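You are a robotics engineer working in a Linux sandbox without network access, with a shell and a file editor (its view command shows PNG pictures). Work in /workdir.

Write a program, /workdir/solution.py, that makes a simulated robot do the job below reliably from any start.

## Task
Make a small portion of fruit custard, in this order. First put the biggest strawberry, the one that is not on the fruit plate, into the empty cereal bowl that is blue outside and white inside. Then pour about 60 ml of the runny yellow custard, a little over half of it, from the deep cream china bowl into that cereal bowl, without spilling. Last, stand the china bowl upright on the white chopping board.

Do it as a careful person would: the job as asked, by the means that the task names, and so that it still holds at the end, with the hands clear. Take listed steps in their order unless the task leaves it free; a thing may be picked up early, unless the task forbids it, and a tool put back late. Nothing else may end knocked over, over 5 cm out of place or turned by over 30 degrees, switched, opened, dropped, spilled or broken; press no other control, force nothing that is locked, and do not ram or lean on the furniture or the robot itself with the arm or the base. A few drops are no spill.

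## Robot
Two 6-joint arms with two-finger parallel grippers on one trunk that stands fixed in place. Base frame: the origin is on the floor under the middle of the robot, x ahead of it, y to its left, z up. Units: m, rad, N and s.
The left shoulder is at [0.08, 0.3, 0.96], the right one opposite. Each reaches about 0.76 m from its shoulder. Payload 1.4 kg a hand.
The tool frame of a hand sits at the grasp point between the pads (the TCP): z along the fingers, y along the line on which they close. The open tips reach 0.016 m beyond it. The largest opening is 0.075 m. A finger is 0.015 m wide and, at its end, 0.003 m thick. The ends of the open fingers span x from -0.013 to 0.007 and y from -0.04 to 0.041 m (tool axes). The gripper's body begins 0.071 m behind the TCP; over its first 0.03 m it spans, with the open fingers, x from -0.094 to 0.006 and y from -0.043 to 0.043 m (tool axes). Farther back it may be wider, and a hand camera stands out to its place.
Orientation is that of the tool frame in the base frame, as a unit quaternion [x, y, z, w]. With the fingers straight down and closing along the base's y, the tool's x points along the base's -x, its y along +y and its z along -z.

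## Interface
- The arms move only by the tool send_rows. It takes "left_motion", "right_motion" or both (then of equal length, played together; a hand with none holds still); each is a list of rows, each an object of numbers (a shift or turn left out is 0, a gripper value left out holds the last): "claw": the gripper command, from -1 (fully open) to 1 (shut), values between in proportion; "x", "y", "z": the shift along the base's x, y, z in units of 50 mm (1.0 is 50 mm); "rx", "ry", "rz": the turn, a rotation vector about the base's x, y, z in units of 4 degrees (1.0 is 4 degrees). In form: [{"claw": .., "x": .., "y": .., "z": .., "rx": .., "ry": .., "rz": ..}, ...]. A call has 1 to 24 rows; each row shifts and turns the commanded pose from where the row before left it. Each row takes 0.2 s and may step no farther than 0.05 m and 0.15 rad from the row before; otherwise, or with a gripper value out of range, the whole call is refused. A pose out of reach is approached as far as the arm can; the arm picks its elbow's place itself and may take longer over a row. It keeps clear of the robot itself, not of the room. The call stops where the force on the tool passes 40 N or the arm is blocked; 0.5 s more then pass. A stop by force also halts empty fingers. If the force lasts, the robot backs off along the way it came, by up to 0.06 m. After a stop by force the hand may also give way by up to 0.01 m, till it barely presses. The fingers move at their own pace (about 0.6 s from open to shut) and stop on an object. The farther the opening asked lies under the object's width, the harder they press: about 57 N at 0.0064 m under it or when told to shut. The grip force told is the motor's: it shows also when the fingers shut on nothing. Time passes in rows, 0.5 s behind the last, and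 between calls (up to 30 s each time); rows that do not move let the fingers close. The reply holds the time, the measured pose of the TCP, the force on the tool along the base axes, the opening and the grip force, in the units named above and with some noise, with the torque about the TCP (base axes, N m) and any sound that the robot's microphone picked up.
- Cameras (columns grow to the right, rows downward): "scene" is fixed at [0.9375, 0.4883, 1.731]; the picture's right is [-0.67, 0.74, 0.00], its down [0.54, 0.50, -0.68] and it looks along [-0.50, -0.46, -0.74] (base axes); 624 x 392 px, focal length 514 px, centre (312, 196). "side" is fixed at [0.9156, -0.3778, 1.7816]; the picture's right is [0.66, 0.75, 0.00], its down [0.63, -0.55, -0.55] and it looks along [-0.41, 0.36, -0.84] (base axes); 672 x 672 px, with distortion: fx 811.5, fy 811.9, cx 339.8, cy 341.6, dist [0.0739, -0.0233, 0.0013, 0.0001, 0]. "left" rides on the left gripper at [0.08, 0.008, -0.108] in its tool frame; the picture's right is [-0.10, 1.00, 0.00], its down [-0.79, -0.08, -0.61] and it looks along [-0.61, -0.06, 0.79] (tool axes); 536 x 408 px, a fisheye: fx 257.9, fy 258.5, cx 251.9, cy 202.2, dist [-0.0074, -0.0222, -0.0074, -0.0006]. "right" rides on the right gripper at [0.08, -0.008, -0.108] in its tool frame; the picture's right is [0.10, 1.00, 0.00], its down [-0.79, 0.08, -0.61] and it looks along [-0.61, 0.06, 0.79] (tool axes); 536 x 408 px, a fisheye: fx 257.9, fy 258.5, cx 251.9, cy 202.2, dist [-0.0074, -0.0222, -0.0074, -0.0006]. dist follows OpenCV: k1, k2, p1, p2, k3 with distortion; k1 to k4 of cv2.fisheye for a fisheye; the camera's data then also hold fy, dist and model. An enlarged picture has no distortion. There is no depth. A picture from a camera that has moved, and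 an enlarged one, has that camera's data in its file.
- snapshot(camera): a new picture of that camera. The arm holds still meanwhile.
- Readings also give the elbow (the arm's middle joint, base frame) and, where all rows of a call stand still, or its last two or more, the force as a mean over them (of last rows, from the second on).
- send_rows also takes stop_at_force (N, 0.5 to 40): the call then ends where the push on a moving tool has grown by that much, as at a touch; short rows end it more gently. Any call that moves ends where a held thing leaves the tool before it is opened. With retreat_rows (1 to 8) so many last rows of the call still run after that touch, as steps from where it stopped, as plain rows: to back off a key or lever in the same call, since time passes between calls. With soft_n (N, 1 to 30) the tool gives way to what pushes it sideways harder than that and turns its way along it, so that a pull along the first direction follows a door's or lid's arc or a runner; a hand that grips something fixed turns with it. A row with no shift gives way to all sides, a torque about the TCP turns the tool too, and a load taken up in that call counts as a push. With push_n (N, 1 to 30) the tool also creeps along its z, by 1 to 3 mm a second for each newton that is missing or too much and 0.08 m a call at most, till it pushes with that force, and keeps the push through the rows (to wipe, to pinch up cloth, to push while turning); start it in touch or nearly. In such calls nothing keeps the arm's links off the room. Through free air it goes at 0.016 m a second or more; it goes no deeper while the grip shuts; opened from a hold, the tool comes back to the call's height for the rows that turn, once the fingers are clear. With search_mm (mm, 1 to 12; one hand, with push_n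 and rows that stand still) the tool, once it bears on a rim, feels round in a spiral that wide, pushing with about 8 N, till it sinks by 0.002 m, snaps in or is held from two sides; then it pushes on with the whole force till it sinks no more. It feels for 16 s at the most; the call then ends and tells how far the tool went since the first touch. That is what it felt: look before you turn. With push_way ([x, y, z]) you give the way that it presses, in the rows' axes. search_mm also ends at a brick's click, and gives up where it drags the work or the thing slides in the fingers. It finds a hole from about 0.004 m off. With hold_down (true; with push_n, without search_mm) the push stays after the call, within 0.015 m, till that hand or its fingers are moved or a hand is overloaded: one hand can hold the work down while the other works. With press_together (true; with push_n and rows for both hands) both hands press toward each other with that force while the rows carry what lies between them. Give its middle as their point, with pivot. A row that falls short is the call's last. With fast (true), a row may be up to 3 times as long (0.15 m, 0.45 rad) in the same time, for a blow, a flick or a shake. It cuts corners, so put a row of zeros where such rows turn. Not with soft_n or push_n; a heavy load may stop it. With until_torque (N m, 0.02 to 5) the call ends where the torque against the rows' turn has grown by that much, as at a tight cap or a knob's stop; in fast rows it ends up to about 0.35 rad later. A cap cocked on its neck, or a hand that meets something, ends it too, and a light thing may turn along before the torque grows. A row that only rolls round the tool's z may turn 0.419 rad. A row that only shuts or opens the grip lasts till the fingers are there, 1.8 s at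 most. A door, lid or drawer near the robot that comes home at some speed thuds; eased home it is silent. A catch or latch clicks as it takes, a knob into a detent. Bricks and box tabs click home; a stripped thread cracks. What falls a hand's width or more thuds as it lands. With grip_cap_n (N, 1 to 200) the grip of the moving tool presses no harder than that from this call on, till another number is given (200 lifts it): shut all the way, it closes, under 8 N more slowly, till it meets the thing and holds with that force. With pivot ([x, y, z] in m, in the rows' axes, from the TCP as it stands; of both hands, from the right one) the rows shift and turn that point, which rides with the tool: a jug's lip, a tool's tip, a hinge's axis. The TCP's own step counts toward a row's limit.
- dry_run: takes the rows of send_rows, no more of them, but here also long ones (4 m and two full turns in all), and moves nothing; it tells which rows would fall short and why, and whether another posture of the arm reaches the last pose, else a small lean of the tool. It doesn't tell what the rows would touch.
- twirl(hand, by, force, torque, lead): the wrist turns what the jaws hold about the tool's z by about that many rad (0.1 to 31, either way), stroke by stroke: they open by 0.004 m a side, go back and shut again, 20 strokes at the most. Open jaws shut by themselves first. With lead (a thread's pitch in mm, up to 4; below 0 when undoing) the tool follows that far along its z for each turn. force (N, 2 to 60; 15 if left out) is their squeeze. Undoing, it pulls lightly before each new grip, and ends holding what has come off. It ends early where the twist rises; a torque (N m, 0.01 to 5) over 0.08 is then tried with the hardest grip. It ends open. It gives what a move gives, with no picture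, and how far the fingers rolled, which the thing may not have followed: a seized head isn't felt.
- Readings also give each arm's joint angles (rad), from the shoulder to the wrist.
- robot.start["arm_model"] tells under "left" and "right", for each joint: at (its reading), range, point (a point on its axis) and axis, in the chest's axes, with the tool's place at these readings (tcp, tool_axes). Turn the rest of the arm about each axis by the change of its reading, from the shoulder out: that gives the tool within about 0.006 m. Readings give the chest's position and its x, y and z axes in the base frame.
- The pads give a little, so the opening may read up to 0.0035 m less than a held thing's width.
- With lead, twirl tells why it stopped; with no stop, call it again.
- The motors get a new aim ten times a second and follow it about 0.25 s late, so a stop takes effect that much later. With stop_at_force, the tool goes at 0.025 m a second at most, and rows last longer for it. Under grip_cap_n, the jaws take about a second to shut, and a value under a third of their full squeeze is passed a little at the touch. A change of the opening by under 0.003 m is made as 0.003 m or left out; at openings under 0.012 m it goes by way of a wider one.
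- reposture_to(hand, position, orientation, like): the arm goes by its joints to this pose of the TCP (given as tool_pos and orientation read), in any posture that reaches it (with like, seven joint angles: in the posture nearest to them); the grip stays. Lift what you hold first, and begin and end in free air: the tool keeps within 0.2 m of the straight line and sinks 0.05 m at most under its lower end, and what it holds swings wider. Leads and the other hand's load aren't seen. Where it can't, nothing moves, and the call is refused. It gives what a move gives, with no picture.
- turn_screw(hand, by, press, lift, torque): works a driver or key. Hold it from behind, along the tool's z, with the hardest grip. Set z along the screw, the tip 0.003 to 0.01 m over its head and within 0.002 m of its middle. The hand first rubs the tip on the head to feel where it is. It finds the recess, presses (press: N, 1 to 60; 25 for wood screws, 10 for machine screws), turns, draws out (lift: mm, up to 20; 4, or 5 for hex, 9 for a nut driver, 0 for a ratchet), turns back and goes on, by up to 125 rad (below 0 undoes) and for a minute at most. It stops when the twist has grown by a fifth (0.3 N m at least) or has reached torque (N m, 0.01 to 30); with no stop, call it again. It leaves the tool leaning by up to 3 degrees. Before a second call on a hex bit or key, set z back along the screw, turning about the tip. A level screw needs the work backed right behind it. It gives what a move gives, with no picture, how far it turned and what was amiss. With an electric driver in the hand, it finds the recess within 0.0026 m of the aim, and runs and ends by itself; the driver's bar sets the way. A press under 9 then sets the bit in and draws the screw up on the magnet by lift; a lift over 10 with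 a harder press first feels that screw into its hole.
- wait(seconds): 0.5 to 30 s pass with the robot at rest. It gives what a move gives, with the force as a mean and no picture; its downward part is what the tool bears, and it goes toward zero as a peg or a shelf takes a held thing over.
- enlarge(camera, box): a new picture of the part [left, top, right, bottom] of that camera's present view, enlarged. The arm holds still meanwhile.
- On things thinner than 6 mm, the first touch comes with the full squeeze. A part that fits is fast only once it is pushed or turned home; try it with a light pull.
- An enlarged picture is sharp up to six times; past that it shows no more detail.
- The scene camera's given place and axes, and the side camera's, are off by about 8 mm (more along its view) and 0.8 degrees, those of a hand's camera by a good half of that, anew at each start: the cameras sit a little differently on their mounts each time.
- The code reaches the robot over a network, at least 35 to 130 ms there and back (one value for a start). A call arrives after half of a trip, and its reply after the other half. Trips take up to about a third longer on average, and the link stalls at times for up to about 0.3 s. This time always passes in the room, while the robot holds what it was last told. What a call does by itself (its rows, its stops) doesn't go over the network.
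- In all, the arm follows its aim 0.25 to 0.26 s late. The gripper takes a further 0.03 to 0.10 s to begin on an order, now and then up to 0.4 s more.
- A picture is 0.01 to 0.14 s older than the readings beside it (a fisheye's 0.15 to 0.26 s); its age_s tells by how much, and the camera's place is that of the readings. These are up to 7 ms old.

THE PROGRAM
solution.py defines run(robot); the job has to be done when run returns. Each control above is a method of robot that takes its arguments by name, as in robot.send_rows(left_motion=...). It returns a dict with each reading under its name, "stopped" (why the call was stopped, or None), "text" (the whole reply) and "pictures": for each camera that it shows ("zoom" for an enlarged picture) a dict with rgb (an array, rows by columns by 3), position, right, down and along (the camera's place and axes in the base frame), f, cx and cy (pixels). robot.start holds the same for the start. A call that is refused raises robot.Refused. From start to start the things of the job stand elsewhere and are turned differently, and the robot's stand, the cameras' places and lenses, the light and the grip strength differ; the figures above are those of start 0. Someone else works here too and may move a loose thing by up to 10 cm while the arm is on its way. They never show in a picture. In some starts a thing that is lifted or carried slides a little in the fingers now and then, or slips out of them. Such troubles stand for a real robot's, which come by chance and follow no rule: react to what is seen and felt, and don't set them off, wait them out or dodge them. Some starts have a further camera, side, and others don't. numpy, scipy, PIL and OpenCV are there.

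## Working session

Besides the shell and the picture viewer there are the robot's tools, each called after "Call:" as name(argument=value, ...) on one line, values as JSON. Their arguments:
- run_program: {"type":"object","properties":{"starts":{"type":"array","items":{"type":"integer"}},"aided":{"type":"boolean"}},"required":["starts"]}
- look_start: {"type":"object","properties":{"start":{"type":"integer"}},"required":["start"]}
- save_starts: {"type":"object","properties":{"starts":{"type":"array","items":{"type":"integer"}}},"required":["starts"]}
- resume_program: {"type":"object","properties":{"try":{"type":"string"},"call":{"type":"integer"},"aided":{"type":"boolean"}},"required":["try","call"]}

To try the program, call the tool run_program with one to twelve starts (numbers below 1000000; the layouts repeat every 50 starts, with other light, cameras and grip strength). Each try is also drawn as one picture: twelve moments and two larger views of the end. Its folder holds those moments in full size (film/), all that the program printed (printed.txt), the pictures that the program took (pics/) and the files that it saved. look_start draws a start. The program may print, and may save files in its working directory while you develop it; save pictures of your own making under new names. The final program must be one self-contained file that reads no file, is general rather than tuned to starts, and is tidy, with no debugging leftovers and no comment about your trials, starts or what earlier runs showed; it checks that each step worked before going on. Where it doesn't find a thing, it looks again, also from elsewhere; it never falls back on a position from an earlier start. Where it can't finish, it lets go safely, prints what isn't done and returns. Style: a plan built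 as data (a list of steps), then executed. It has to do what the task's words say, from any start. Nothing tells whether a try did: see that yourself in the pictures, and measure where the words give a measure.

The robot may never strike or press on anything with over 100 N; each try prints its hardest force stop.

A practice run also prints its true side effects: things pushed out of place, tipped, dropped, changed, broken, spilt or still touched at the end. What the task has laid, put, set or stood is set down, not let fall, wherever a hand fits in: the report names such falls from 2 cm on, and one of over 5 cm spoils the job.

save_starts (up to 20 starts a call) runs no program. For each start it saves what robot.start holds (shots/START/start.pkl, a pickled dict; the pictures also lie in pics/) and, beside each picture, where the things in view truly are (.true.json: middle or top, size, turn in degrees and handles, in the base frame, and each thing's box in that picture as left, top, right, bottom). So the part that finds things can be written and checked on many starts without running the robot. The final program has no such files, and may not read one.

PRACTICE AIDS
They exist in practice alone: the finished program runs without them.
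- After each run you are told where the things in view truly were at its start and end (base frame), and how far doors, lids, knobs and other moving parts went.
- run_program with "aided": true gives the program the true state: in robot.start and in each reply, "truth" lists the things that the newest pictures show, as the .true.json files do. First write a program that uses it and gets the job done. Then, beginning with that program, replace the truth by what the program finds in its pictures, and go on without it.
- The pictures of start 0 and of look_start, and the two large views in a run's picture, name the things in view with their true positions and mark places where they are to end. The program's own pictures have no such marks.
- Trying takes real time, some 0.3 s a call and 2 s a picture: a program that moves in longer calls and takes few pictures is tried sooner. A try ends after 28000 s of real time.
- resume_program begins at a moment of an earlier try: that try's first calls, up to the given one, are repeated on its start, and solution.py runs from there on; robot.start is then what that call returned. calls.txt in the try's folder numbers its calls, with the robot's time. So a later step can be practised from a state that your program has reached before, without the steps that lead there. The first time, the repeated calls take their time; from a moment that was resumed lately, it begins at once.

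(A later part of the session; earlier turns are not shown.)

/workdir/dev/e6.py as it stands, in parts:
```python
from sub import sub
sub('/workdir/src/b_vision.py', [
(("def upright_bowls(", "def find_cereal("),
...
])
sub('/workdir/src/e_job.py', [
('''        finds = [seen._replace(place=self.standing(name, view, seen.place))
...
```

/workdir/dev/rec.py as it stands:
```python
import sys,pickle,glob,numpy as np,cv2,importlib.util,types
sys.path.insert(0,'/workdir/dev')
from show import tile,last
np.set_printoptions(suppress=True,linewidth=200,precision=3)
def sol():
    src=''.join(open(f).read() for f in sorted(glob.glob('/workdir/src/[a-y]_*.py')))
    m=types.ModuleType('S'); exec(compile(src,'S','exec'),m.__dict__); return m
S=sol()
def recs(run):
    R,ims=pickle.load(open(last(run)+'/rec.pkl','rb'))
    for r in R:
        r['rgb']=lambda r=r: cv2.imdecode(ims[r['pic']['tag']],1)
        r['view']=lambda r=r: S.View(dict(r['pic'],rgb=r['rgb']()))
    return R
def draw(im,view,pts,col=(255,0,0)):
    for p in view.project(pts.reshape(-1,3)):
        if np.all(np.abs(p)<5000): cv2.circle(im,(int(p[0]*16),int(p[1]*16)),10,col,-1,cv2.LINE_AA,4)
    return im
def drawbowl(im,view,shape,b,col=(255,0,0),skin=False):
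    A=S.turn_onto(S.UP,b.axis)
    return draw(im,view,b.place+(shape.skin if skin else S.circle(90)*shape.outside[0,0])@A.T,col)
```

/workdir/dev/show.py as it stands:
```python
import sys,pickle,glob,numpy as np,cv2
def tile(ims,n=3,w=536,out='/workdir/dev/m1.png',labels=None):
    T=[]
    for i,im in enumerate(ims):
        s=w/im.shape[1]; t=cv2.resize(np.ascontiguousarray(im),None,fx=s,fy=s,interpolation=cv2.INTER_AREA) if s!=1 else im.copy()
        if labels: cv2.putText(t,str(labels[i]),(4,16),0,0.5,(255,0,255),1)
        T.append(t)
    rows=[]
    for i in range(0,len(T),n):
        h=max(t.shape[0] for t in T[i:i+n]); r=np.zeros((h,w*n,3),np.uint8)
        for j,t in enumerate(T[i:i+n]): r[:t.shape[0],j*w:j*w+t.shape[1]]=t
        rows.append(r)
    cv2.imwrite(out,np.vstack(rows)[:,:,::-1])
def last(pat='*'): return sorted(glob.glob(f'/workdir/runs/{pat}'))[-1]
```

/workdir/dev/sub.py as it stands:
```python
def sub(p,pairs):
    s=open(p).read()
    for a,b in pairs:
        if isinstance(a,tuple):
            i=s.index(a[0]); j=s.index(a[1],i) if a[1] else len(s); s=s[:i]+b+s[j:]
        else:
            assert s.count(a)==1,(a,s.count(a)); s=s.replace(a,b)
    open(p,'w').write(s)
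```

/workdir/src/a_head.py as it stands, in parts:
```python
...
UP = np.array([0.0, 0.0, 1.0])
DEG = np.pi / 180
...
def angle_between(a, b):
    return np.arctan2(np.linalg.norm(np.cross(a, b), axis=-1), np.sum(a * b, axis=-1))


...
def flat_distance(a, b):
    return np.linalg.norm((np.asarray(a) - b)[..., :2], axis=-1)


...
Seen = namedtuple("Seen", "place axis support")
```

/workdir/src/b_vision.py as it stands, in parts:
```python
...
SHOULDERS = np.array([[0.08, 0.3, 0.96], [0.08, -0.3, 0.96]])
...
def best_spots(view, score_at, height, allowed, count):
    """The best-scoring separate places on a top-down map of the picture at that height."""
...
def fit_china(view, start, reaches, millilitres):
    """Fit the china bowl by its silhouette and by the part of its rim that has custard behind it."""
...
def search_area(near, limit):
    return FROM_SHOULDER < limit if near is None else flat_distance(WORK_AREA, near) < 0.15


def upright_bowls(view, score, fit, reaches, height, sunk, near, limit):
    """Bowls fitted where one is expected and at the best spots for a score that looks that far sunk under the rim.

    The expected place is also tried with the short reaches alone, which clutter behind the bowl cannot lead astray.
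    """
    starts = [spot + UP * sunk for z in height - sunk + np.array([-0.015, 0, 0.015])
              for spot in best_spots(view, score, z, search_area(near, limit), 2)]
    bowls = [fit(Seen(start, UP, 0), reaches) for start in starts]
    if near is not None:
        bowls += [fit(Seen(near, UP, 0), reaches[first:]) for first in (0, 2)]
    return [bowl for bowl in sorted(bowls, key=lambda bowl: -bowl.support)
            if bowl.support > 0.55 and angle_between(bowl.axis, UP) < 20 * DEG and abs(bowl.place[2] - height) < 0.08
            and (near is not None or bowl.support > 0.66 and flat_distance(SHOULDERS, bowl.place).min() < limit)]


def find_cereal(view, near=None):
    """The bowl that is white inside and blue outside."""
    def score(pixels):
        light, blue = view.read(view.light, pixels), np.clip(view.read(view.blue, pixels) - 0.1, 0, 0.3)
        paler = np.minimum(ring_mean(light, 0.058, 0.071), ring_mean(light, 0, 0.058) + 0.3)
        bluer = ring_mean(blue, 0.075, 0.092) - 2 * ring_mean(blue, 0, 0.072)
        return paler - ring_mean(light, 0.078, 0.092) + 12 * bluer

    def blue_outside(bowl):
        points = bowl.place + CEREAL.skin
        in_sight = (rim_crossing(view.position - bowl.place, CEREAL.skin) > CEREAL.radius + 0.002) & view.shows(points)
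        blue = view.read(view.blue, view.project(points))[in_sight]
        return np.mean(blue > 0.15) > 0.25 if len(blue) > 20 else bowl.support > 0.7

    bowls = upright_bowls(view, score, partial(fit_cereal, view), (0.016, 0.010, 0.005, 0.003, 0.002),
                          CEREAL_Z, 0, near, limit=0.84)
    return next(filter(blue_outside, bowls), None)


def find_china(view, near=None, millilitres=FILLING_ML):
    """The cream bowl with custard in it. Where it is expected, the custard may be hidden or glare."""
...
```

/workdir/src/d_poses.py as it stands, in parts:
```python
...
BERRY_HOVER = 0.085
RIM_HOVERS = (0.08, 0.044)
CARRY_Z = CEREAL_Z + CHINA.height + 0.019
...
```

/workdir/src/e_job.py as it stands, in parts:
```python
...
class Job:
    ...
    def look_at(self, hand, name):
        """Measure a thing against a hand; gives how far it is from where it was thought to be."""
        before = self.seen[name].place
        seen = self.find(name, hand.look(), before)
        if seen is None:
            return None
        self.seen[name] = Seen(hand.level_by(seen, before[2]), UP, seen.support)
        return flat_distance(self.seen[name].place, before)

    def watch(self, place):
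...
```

```bash
cd /workdir/dev; cat > t42.py <<'E'
from rec import *
ims=[];lab=[]
for run,tags in (('021_start16',('039_right','041_right')),('025_start1236',('047_right','049_right')),('025_start1135',('066_right',)),('025_start325',('070_right',))):
  for r in recs(run):
    if r['f']=='find_china' and r['pic']['tag'] in tags:
        v=r['view'](); im=r['rgb']().copy()
        near=r['args'][0]
        drawbowl(im,v,S.CHINA,S.Seen(near,S.UP,0),(0,255,0))
        RE=(0.010, 0.007, 0.004, 0.002, 0.0015)
        for k in (0,2):
            f=S.fit_china(v,S.Seen(near,S.UP,0),RE[k:],110); print(r['pic']['tag'],k,(f.place-near)*1000,f.support, S.angle_between(f.axis,S.UP)/S.DEG)
        f=S.find_china(v,near,110)
        if f: drawbowl(im,v,S.CHINA,f,(255,0,0))
        ims.append(im);lab.append(r['pic']['tag'])
tile(ims,3,labels=lab)
E
python t42.py
```

```text
039_right 0 [ 3.189  0.24  -4.092] 0.9855072463768116 1.8053149758014464
039_right 2 [ 3.192  0.233 -4.094] 0.9782608695652174 1.8075602205335346
041_right 0 [ 0.394  1.34  -0.751] 0.725 0.17525721598803445
041_right 2 [ 0.369  1.314 -0.755] 0.725 0.20320181022588854
047_right 0 [-4.63   5.428 -6.064] 0.9366197183098591 2.1067533517995667
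047_right 2 [-8.431  2.775  3.131] 0.30656934306569344 2.8814313513383776
049_right 0 [ 0.344 -1.057  0.049] 0.775 1.4737622151828436
049_right 2 [ 0.419 -1.024  0.023] 0.7833333333333333 1.449142448874308
066_right 0 [-4.774 -0.522  2.133] 0.6333333333333333 3.325990854521644
066_right 2 [-4.253 -0.766  1.842] 0.6333333333333333 3.4377365753457276
070_right 0 [-1.774  2.049 -0.88 ] 0.6343283582089553 2.3573687772721925
070_right 2 [-1.791  2.125 -0.612] 0.85 0.6040730790382884
```

View /workdir/dev/m1.png

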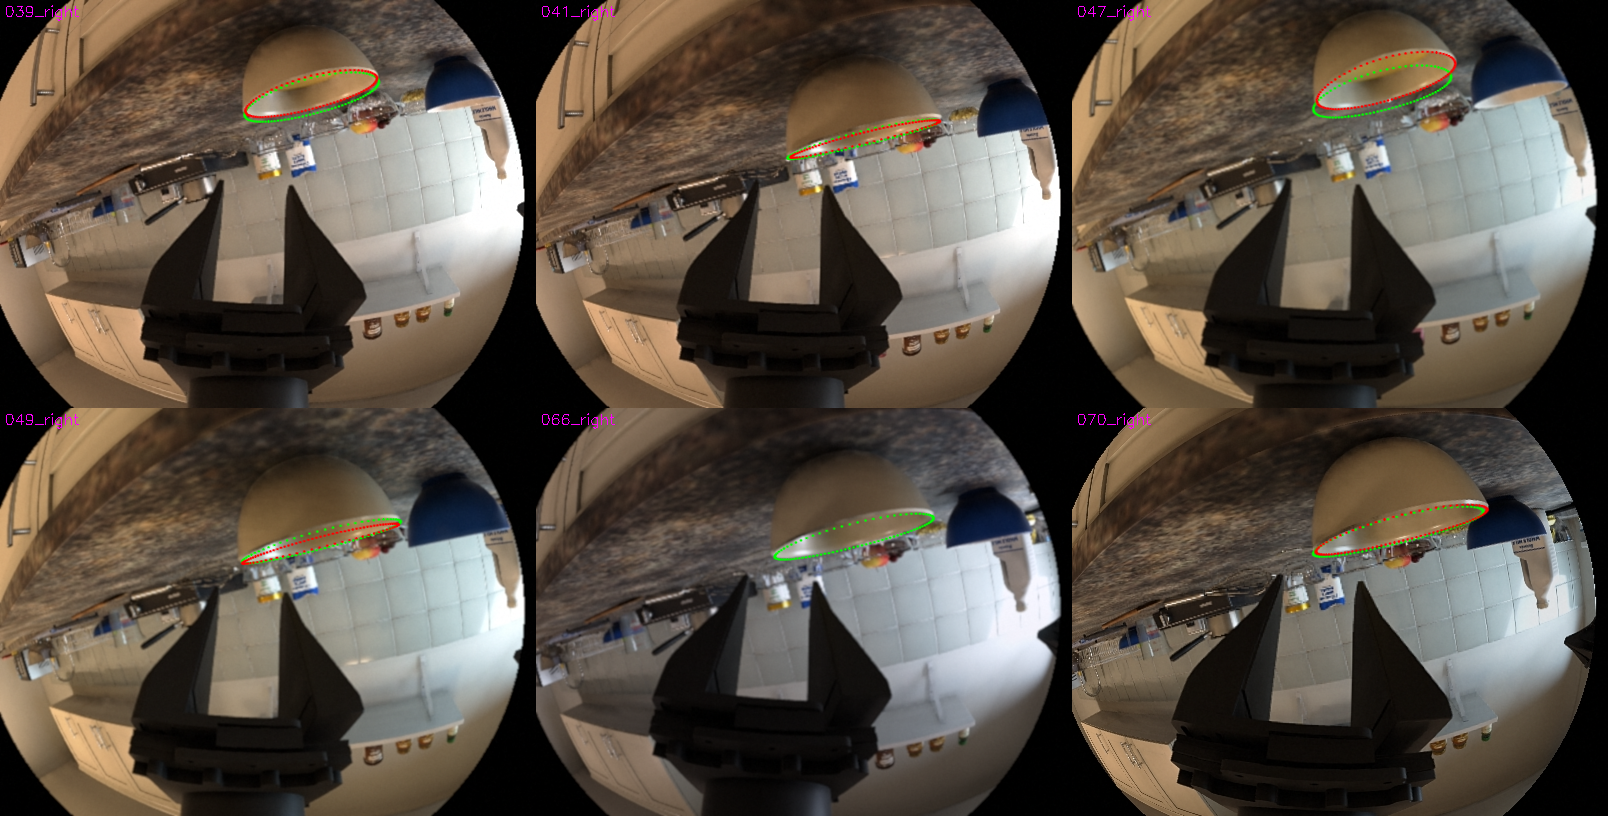

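```bash
cd /workdir/dev; python - <<'E'
from sub import sub
sub('/workdir/src/b_vision.py',[
(("def upright_bowls(","def find_cereal("),'''def upright_bowls(view, score, fit, reaches, height, sunk, near, limit):
    """Bowls fitted where one is expected, else at the best spots for a score that looks that far sunk under the rim.

    The expected place is also tried with the short reaches alone, which clutter behind the bowl cannot lead astray.
    """
    bowls = [] if near is None else [fit(Seen(near, UP, 0), reaches[first:]) for first in (0, 2)]
    if all(bowl.support < 0.7 for bowl in bowls):
        bowls += [fit(Seen(spot + UP * sunk, UP, 0), reaches) for z in height - sunk + np.array([-0.015, 0, 0.015])
                  for spot in best_spots(view, score, z, search_area(near, limit), 2)]
    return [bowl for bowl in sorted(bowls, key=lambda bowl: -bowl.support)
            if bowl.support > 0.55 and angle_between(bowl.axis, UP) < 20 * DEG and abs(bowl.place[2] - height) < 0.08
            and (near is not None or bowl.support > 0.66 and flat_distance(SHOULDERS, bowl.place).min() < limit)]


'''),
])
sub('/workdir/src/e_job.py',[
('''gives how far it is from where it was thought to be."""''','''gives how far it is, by place or tilt, from what was thought."""'''),
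("        return flat_distance(self.seen[name].place, before)\n","        return max(flat_distance(self.seen[name].place, before), 0.2 * angle_between(seen.axis, UP))\n"),
])
E
cat > t43.py <<'E'
from rec import *
import glob,os,sys
pats=sys.argv[1:]
for d in sorted(sum([glob.glob('/workdir/runs/'+p) for p in pats],[])):
    if not os.path.exists(d+'/rec.pkl'): continue
    R=recs(os.path.basename(d)); out=[]; n=0
    for r in R:
        tag=r['pic']['tag']
        if r['f'] in('find_china','find_cereal') and tag and r['args'] and r['args'][0] is not None:
            v=r['view'](); a=r['args']; n+=1
            f=getattr(S,r['f'])(v,*a); o=r['out']
            s=lambda x:'None' if x is None else '%.2f/%.1f/%.0f'%(x[2],S.angle_between(x[1],S.UP)/S.DEG,1000*np.linalg.norm(x[0]-a[0]))
            if (f is None)!=(o is None) or f is not None and (np.linalg.norm(f[0]-o[0])>0.002 or S.angle_between(f[1],o[1])>1.2*S.DEG):
                out.append('%s %s %s->%s'%(r['f'][5:],tag,s(o),s(f)))
    print(os.path.basename(d),n,' | '.join(out),flush=True)
E
(python t43.py '021*' '025*' > o1.txt &  python t43.py '022*' '018*' '017*' > o2.txt; wait); cat o1.txt o2.txt
```

```text
021_start15 23 china 140_scene 0.84/4.7/20->0.85/4.9/17
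021_start16 21 china 041_right 0.76/9.1/4->0.72/0.2/2
021_start17 26 
021_start18 34 
021_start19 26 
021_start20 33 china 171_side 0.89/0.5/21->0.74/1.6/22
021_start21 21 
021_start22 31 china 182_side 0.88/1.3/8->0.71/1.7/13
025_start1034 26 
025_start1135 39 china 045_right None->0.79/0.2/1 | china 052_right None->0.75/0.2/2 | china 059_right None->0.77/0.4/2 | china 078_right None->0.79/0.4/1 | china 085_right 0.57/1.9/50->0.76/0.1/1 | china 094_right 0.68/4.3/6->0.83/0.2/2
025_start1236 26 china 049_right 0.87/9.5/4->0.78/1.4/1
025_start1337 25 china 045_right 0.73/3.5/4->0.88/0.2/2
025_start224 21 
025_start325 41 cereal 010_right None->0.57/0.6/2 | cereal 017_right None->0.62/0.8/8 | china 070_right 0.72/12.1/3->0.85/0.6/3
025_start831 28 
025_start933 36 
017_start10 33 
017_start11 26 cereal 011_right 0.70/1.0/20->0.72/1.0/3
017_start12 26 china 149_scene 0.90/6.6/23->0.79/1.5/12
017_start13 26 
017_start14 26 
017_start6 60 china 048_right None->0.71/0.9/2
017_start8 26 
017_start9 48 china 274_left None->0.71/0.4/4
022_start123 21 
022_start224 4 
022_start325 36 
022_start427 26 
022_start528 21 
022_start629 26 
022_start730 21 
022_start831 50 china 192_left 0.73/7.6/5->0.74/7.2/3
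```

```bash
cd /workdir/dev; cat > t44.py <<'E'
from rec import *
ims=[];lab=[]
for run in ('025_start325','017_start11','021_start15','021_start18'):
  for r in recs(run):
    if r['f']=='find_cereal' and 'right' in r['pic']['tag'] and int(r['pic']['tag'][:3])<26:
        v=r['view'](); im=r['rgb']().copy()
        near=r['args'][0]
        drawbowl(im,v,S.CEREAL,S.Seen(near,S.UP,0),(0,255,0))
        f=S.find_cereal(v,near)
        if f: drawbowl(im,v,S.CEREAL,f,(255,0,0)); print(run,r['pic']['tag'],(f.place-near)*1000,f.support, S.angle_between(f.axis,S.UP)/S.DEG)
        ims.append(im);lab.append(run+r['pic']['tag'])
tile(ims[:12],3,labels=lab)
E
python t44.py; sed -n 1,75p ../runs/025_start325/log.txt | cut -c1-190
```

```text
025_start325 007_right [-2.789  7.507 16.445] 0.875 3.7903670623962182
025_start325 010_right [-0.998 -1.953 -0.491] 0.5666666666666667 0.6156779173497026
025_start325 014_right [ 0.302 -1.929  2.622] 0.875 0.19485967371335192
025_start325 017_right [-7.918 -0.684 -1.157] 0.6166666666666667 0.8068709411276436
025_start325 021_right [ 0.055 -0.941 -1.981] 0.925 0.2507247573037652
025_start325 024_right [-0.655  0.851 -0.498] 0.6083333333333333 0.3980082359272242
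017_start11 008_right [1.493 4.193 4.678] 0.8416666666666667 5.299543592530426
017_start11 011_right [ 2.841 -1.623  1.173] 0.7166666666666667 1.0075161934629264
017_start11 015_right [23.308 -5.854  2.212] 0.9916666666666667 1.2203867335160143
017_start11 018_right [-1.179  1.52  -6.359] 0.9083333333333333 0.9886441659362776
017_start11 020_right [0.191 1.202 0.934] 0.7 0.3632303881557831
021_start15 007_right [-8.766  0.172 16.611] 0.9 4.8254045855706185
021_start15 010_right [-0.474  2.054 -0.444] 0.7333333333333333 0.20945437622731333
   0.0 STEP find the things call 0
   0.0      find_board 001_scene [496.0 368.0 912.0] tilt 90.0 sup 0.72 err [4.0 7.0 0.0] truetilt 0
   0.0      find_board 002_side [496.0 364.0 912.0] tilt 90.0 sup 0.86 err [4.0 3.0 0.0] truetilt 0
   0.0      find_berry 001_scene [583.4 -123.0 917.6] tilt 0.0 sup 1.00 err [3.4 12.0 -0.4] truetilt 0
   0.0      find_berry 002_side [578.6 -136.9 921.2] tilt 0.0 sup 1.00 err [-1.4 -1.9 3.2] truetilt 0
   0.0      find_cereal 001_scene [686.9 26.2 962.6] tilt 1.1 sup 1.00 err [-2.1 2.2 -5.4] truetilt 0
   0.0      find_cereal 002_side [679.0 33.3 982.8] tilt 1.2 sup 1.00 err [-10.0 9.3 14.8] truetilt 0
   0.0      find_china 001_scene [433.2 -200.8 942.7] tilt 0.4 sup 0.84 err [-2.8 2.2 -8.3] truetilt 0
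   0.0      find_china 002_side [423.6 -183.3 971.4] tilt 0.2 sup 1.00 err [-12.4 19.7 20.4] truetilt 0
   0.0 STEP result True
   0.0 STEP put the strawberry into the cereal bowl call 2
   0.0   before open [292.9 -379.3 884.5] w 0.0749  TRUE big straw [580.0 -135.0 918.0] tilt 0  TRUE china [436.0 -203.0 926.0] tilt 0  TRUE cereal bowl [689.0 24.0 934.0] tilt 0
   3.1     rim_grip_pose [685.4 -45.1 958.0] pitch 61 roll 16 rel [-5.9 -69.8 -10.0]
   8.9   swing (calls 5-5) right at [645.4 -64.3 1044.9] dq [-0.   -0.   -0.02  0.02 -0.   -0.01]
   9.9   settle (calls 6-6) right to [644.7 -61.7 1038.0] miss [0.8 -0.0 1.0] [ 0.  -0.4 -0.3] elbow 0.96
   9.9      find_cereal 007_right [688.5 32.2 984.4] tilt 3.8 sup 0.88 err [-0.5 8.2 16.4] truetilt 0
   9.9   level_by (calls 8-7) right lean [ 2.1  1.4 -2.9] shift [0.0 0.0 -9.7]
   9.9     rim_grip_pose [681.5 -41.0 958.0] pitch 61 roll 16 rel [-5.3 -69.8 -10.0]
  12.6   settle (calls 8-9) right to [659.1 -50.3 1002.0] miss [-0.8 0.6 -1.4] [ 0.3 -0.  -0.2] elbow 1.04
  12.6      find_cereal 010_right None
  14.3     rim_grip_pose [681.5 -41.0 958.0] pitch 61 roll 16 rel [-5.3 -69.8 -10.0]
  15.1   swing (calls 12-12) right at [638.8 -57.1 1027.9] dq [ 0.    0.01 -0.    0.02 -0.    0.  ]
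  16.1   settle (calls 13-13) right to [640.8 -57.9 1038.0] miss [-0.7 -0.2 2.3] [0.2 0.2 0.1] elbow 1.03
  16.1      find_cereal 014_right [687.0 26.9 970.6] tilt 0.2 sup 0.88 err [-2.0 2.9 2.6] truetilt 0
  16.1   level_by (calls 15-14) right lean [ 2.2  1.5 -3. ] shift [0.0 0.0 -12.0]
  16.1     rim_grip_pose [681.4 -43.1 958.0] pitch 61 roll 16 rel [-5.5 -69.8 -10.0]
  19.1   settle (calls 15-16) right to [659.1 -52.4 1002.0] miss [-0.3 0.2 -1.4] [-0.1 -0.  -0.1] elbow 1.03
  19.1      find_cereal 017_right None
  20.7     rim_grip_pose [681.4 -43.1 958.0] pitch 61 roll 16 rel [-5.5 -69.8 -10.0]
  21.6   swing (calls 19-19) right at [642.0 -60.6 1038.5] dq [-0.  0. -0. -0. -0. -0.]
  22.4   settle (calls 20-20) right to [640.8 -59.9 1038.0] miss [-0.8 -0.5 0.4] [-0.1  0.   0.1] elbow 1.04
  22.4      find_cereal 021_right [687.0 25.7 966.0] tilt 0.3 sup 0.93 err [-2.0 1.7 -2.0] truetilt 0
  22.4   level_by (calls 22-21) right lean [ 2.1  1.3 -2.9] shift [0.0 0.0 -10.4]
  22.4     rim_grip_pose [681.7 -43.9 958.0] pitch 61 roll 16 rel [-5.6 -69.8 -10.0]
  25.2   settle (calls 22-23) right to [659.3 -53.1 1002.0] miss [0.3 0.5 2.5] [ 0.1 -0.4 -0.1] elbow 1.02
  25.2      find_cereal 024_right [686.6 26.7 967.5] tilt 0.4 sup 0.61 err [-2.4 2.7 -0.5] truetilt 0
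  25.2   level_by (calls 25-24) right lean [ 1.9  1.3 -2.5] shift [0.0 0.0 -10.5]
  25.2     rim_grip_pose [681.2 -42.8 958.0] pitch 61 roll 16 rel [-5.4 -69.8 -10.0]
  26.7   settle (calls 25-25) right to [658.8 -52.1 1002.0] miss [1.5 1.0 1.3] [ 0.4 -0.3 -0.3] elbow 1.01
  28.7   come_down (calls 26-26) miss [-1.2 -0.5 -1.2]
  30.1    WIDTH call 27 send_rows 0.0382 -> 0.009 [0.6816, -0.0436, 0.9661]
  30.1   shut (calls 27-27) right at [681.6 -43.6 955.6] width 0.0090 force 51.6 TRUE big straw [580.0 -135.0 918.0] tilt 0 TRUE china [436.0 -203.0 926.0] tilt 0
  32.6    MOVED cereal bowl [-27.0 -14.0 1.0] call 28 send_rows hand [0.6537, -0.0583, 0.9657]
  33.6    MOVED cereal bowl [-7.0 -3.0 0.0] call 29 send_rows hand [0.6473, -0.0615, 0.9659]
  33.6   before open [647.3 -61.5 955.4] w 0.0090  TRUE big straw [580.0 -135.0 918.0] tilt 0  TRUE china [436.0 -203.0 926.0] tilt 0  TRUE cereal bowl [653.0 9.0 937.0] tilt 5
  34.5    WIDTH call 30 send_rows 0.009 -> 0.0389 [0.6447, -0.0628, 0.9637]
  34.5    MOVED cereal bowl [0.0 3.0 -3.0] call 30 send_rows hand [0.6447, -0.0628, 0.9637]
  36.7   settle (calls 31-31) right to [626.9 -69.8 995.4] miss [0.8 -0.4 -5.4] [-0.1  0.7  0.1] elbow 1.34
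  41.7   swing (calls 33-33) right at [265.6 -380.6 1033.9] dq [-0.01  0.01 -0.06  0.04 -0.01 -0.  ]
  41.7      find_berry 034_scene [581.7 -128.0 916.3] tilt 0.0 sup 1.00 err [1.7 7.0 -1.7] truetilt 0
  41.7      find_berry 035_side [578.4 -136.6 921.3] tilt 0.0 sup 1.00 err [-1.6 -1.6 3.3] truetilt 0
  41.7      find_cereal 034_scene [651.1 13.3 961.6] tilt 1.2 sup 1.00 err [-1.9 1.3 -6.4] truetilt 0
  41.7      find_cereal 035_side [641.6 23.2 984.7] tilt 0.9 sup 1.00 err [-11.4 11.2 16.7] truetilt 0
  41.7      find_china 034_scene [433.3 -200.8 942.7] tilt 0.7 sup 0.84 err [-2.7 2.2 -8.3] truetilt 0
  41.7      find_china 035_side [424.1 -184.5 970.6] tilt 0.1 sup 1.00 err [-11.9 18.5 19.6] truetilt 0
  41.7   before open [265.6 -380.6 1033.9] w 0.0389  TRUE big straw [580.0 -135.0 918.0] tilt 0  TRUE china [436.0 -203.0 926.0] tilt 0  TRUE cereal bowl [653.0 12.0 934.0] tilt 0
  44.4     berry_grip_pose [579.2 -132.8 921.1] pitch 40 roll 0 rel [-2.5 0.5 3.1]
  48.1   swing (calls 37-37) right at [573.7 -131.0 1007.4] dq [ 0.   -0.03  0.04 -0.01 -0.01 -0.  ]
  48.9   settle (calls 38-38) right to [579.2 -132.8 1006.1] miss [1.7 1.5 0.3] [ 0.3 -0.3  0.2] elbow 0.85
  48.9      find_berry 039_right [572.8 -131.5 919.2] tilt 0.0 sup 1.00 err [-7.2 3.5 1.2] truetilt 0
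  48.9   level_by (calls 40-39) right lean [ 1.9  1.3 -2.5] shift [0.0 0.0 -11.6]
  48.9     berry_grip_pose [570.3 -130.9 921.1] pitch 40 roll 0 rel [-2.5 0.5 3.1]
  51.6   settle (calls 40-41) right to [570.3 -130.9 961.1] miss [0.6 -1.2 -0.2] [-0.1 -0.1 -0.3] elbow 1.16
  51.6      find_berry 042_right [571.6 -129.5 916.0] tilt 0.0 sup 1.00 err [-8.4 5.5 -2.0] truetilt 0
  51.6   level_by (calls 43-42) right lean [ 1.9  1.3 -2.5] shift [0.0 0.0 -9.7]
  51.6     berry_grip_pose [569.1 -129.0 921.1] pitch 40 roll 0 rel [-2.5 0.5 3.1]
  52.5   settle (calls 43-43) right to [569.1 -129.0 961.1] miss [0.1 -0.9 0.8] [ 0.  -0.4 -0.3] elbow 1.18
  55.8   come_down (calls 44-46) miss [-1.0 -0.4 1.6]
  59.6   shut (calls 47-47) right at [568.1 -128.0 920.1] width 0.0353 force 3.0 TRUE big straw [580.0 -134.0 918.0] tilt 0 TRUE china [436.0 -203.0 926.0] tilt 0
  61.8     berry_release_pose [673.7 22.1 936.9] pitch 58 roll 0 rel [18.2 9.6 -31.1]
  65.5    WIDTH call 49 send_rows 0.0353 -> 0.0191 [0.6305, -0.0065, 1.0446]
  65.5    ! call 49 stopped in row 7 (right hand): the held thing left the tool; the commanded pose is now the measured one ['heard: thud', 'stopped in row 7 (right hand): the held thing lef
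  65.5   X swing Trouble('the right arm was stopped: stopped in row 7 (right hand): the held thing left the tool; the commanded pose is now the measured one')
  66.3    WIDTH call 50 send_rows 0.0191 -> 0.0 [0.6305, -0.01, 1.0402]
  66.3    ! call 50 stopped in row 1 (right hand): the held thing left the tool; the commanded pose is now the measured one ['stopped in row 1 (right hand): the held thing left the tool; the
```

View /workdir/dev/m1.png

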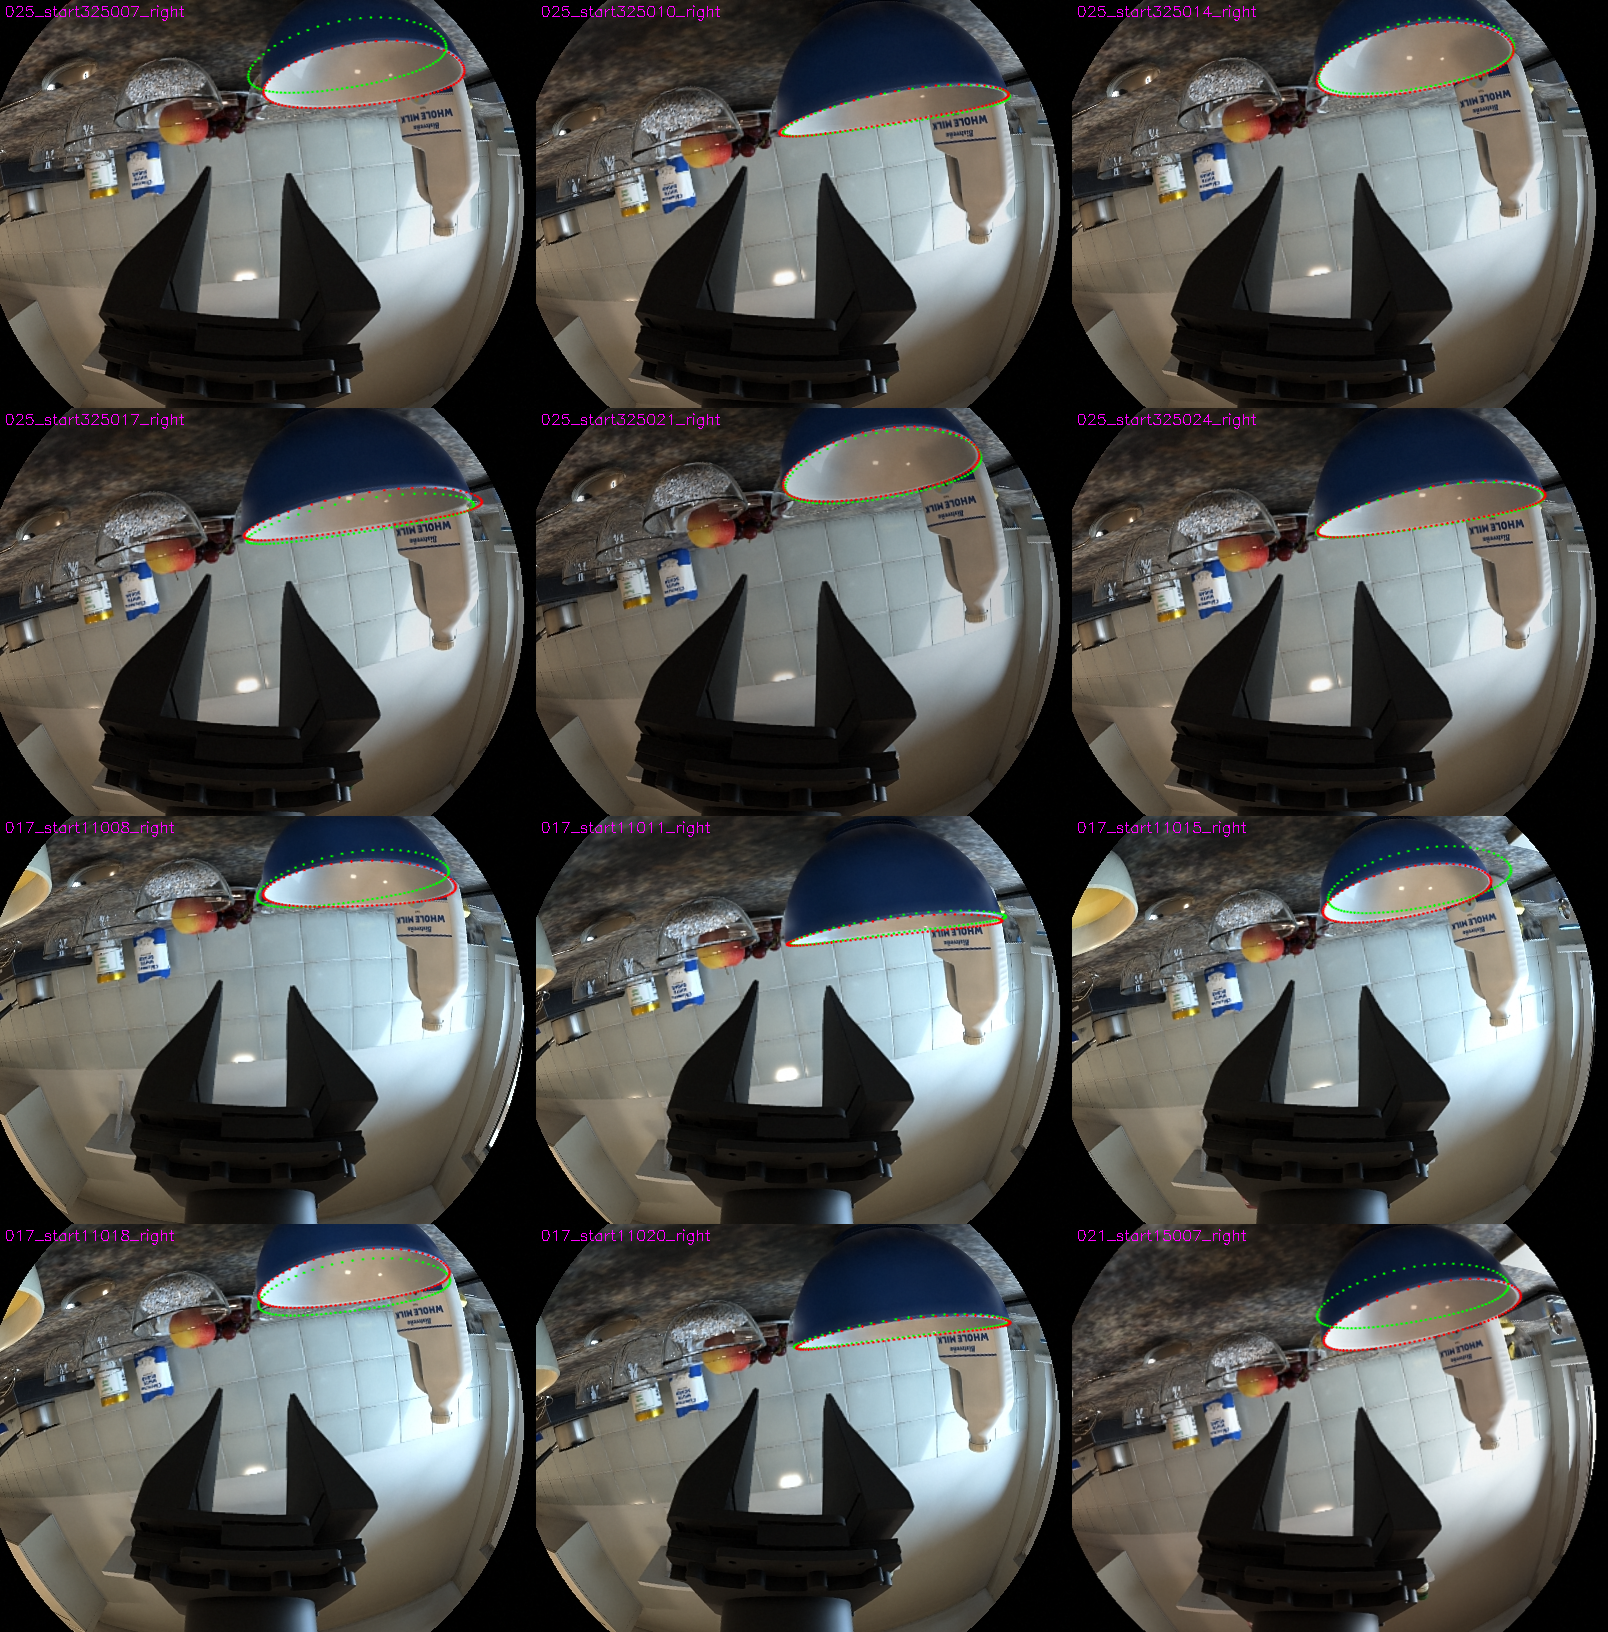

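```bash
cd /workdir/dev; sed -i 's/RIM_HOVERS = (0.08, 0.044)/RIM_HOVERS = (0.08, 0.056)/' ../src/d_poses.py; cat t12.py | head -60; cat build.sh; cd ..; sh dev/build.sh dev; grep -n "fit_china\|fit_cereal" solution.py
```

```text
from rec import *
from kin import load,STARTS
from multiprocessing import Pool
class R:
    def __init__(s,d): s.start=d
def one(s):
    d,T=load(s); h=S.Hand(R(d),'right',dict(d)); l=S.Hand(R(d),'left',dict(d)); P=lambda n,z: S.at_height(T[n]['centre'],z)
    berry,cer,chi=P('big strawberry',S.BERRY_Z),P('cereal bowl',S.CEREAL_Z),P('deep china bowl',S.CHINA_Z)
    board=S.Seen(P('chopping board',S.BOARD_Z),S.heading(T['chopping board']['yaw']*S.DEG),1); sh=S.SHOULDERS; B=S.bowl_obstacle
    o='%2d cereal R%.3f board R%.2f |'%(s,S.flat_distance(cer,sh[1]),S.flat_distance(board.place,sh[1]))
    g=S.china_pinch(h); R_=S.flat_distance(cer,sh[1]); dr=''
    if R_>S.EASY_REACH:
        try:
            p,A=S.rim_grip_pose(h,cer,S.cereal_pinches(h),[B(S.BERRY_LUMP,berry),B(S.CHINA,chi)],S.MOST_DRAW); dr='DRAW '
            cer=cer-min(R_-S.EASY_REACH+0.02,S.MOST_DRAW)*S.heading(h.arm.bearing(cer))
        except S.Trouble: dr='NODRAW '
    o+=dr; bowls=[B(S.CEREAL,cer),B(S.CHINA,chi)]; cb=[bowls[0],S.board_obstacle(board)]
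    def tr(f):
        try: return f()
        except S.Trouble: return 'NONE'
    def rel():
        p,A=S.berry_release_pose(h,cer,bowls); return 'fall %2.0f'%(1000*((p+A[:,2]*S.BERRY_AHEAD)[2]-cer[2]-S.CEREAL.floor-S.BERRY_RADIUS))
    def pour():
        p=S.pour_plan(h,g,cer); return 'lipoff %2.0f'%(1000*S.flat_distance(p.target,cer))
    def stand(h=h):
        g=S.china_pinch(h); p,A=S.standing_pose(h,g,*S.places_on(board),cb); return 'margin %2.0f'%(1000*S.board_margin(board,p+A@g.place))
    def relay():
        p,A=S.standing_pose(h,g,*S.places_between(chi,board,cer),cb); c=p+A@g.place
        return 'relay %s '%(c[:2]*1000).round()+tr(lambda:S.rim_grip_pose(l,c,[S.china_pinch(l)],cb) and 'ok')
    return o+' '.join([tr(lambda:S.berry_grip_pose(h,berry,bowls) and ''),tr(rel),tr(lambda:S.rim_grip_pose(h,chi,[g],cb) and ''),tr(pour),tr(stand),tr(relay),tr(lambda:stand(l)),tr(lambda:S.standing_pose(h,g,chi[None],np.zeros(1),cb) and ''),str(np.abs(h.arm.poses(h.rest[None])[0][0]-h.position-[-.03,0,.145]).max().round(3))])
if __name__=='__main__':
    for o in Pool(2).map(one,[int(a) for a in sys.argv[1:]] or STARTS): print(o)
#!/bin/sh
# build.sh [dev]: assemble solution.py
cd /workdir
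cat src/[a-y]_*.py > solution.py
[ "$1" = dev ] && cat src/z_debug.py >> solution.py
python -c "import ast;ast.parse(open('solution.py').read())" && wc -l solution.py
1570 solution.py
282:def fit_cereal(view, start, reaches):
288:def fit_china(view, start, reaches, millilitres):
359:    bowls = upright_bowls(view, score, partial(fit_cereal, view), (0.016, 0.010, 0.005, 0.003, 0.002),
376:    bowls = upright_bowls(view, score, partial(fit_china, view, millilitres=millilitres),
1051:                cereal = fit_cereal(view, Seen(place, UP, 0), (0.005, 0.003, 0.002, 0.001))
1525:for _a in (('find_berry', 'big straw'), ('find_cereal', 'cereal bowl', 0.034), ('find_china', 'china', 0.025), ('find_board', 'board', 0.006), ('fit_china', 'china', 0.025), ('fit_cereal', 'cereal bowl', 0.034), ('custard_in',), ('berry_in',)): _wrapfind(*_a)
```

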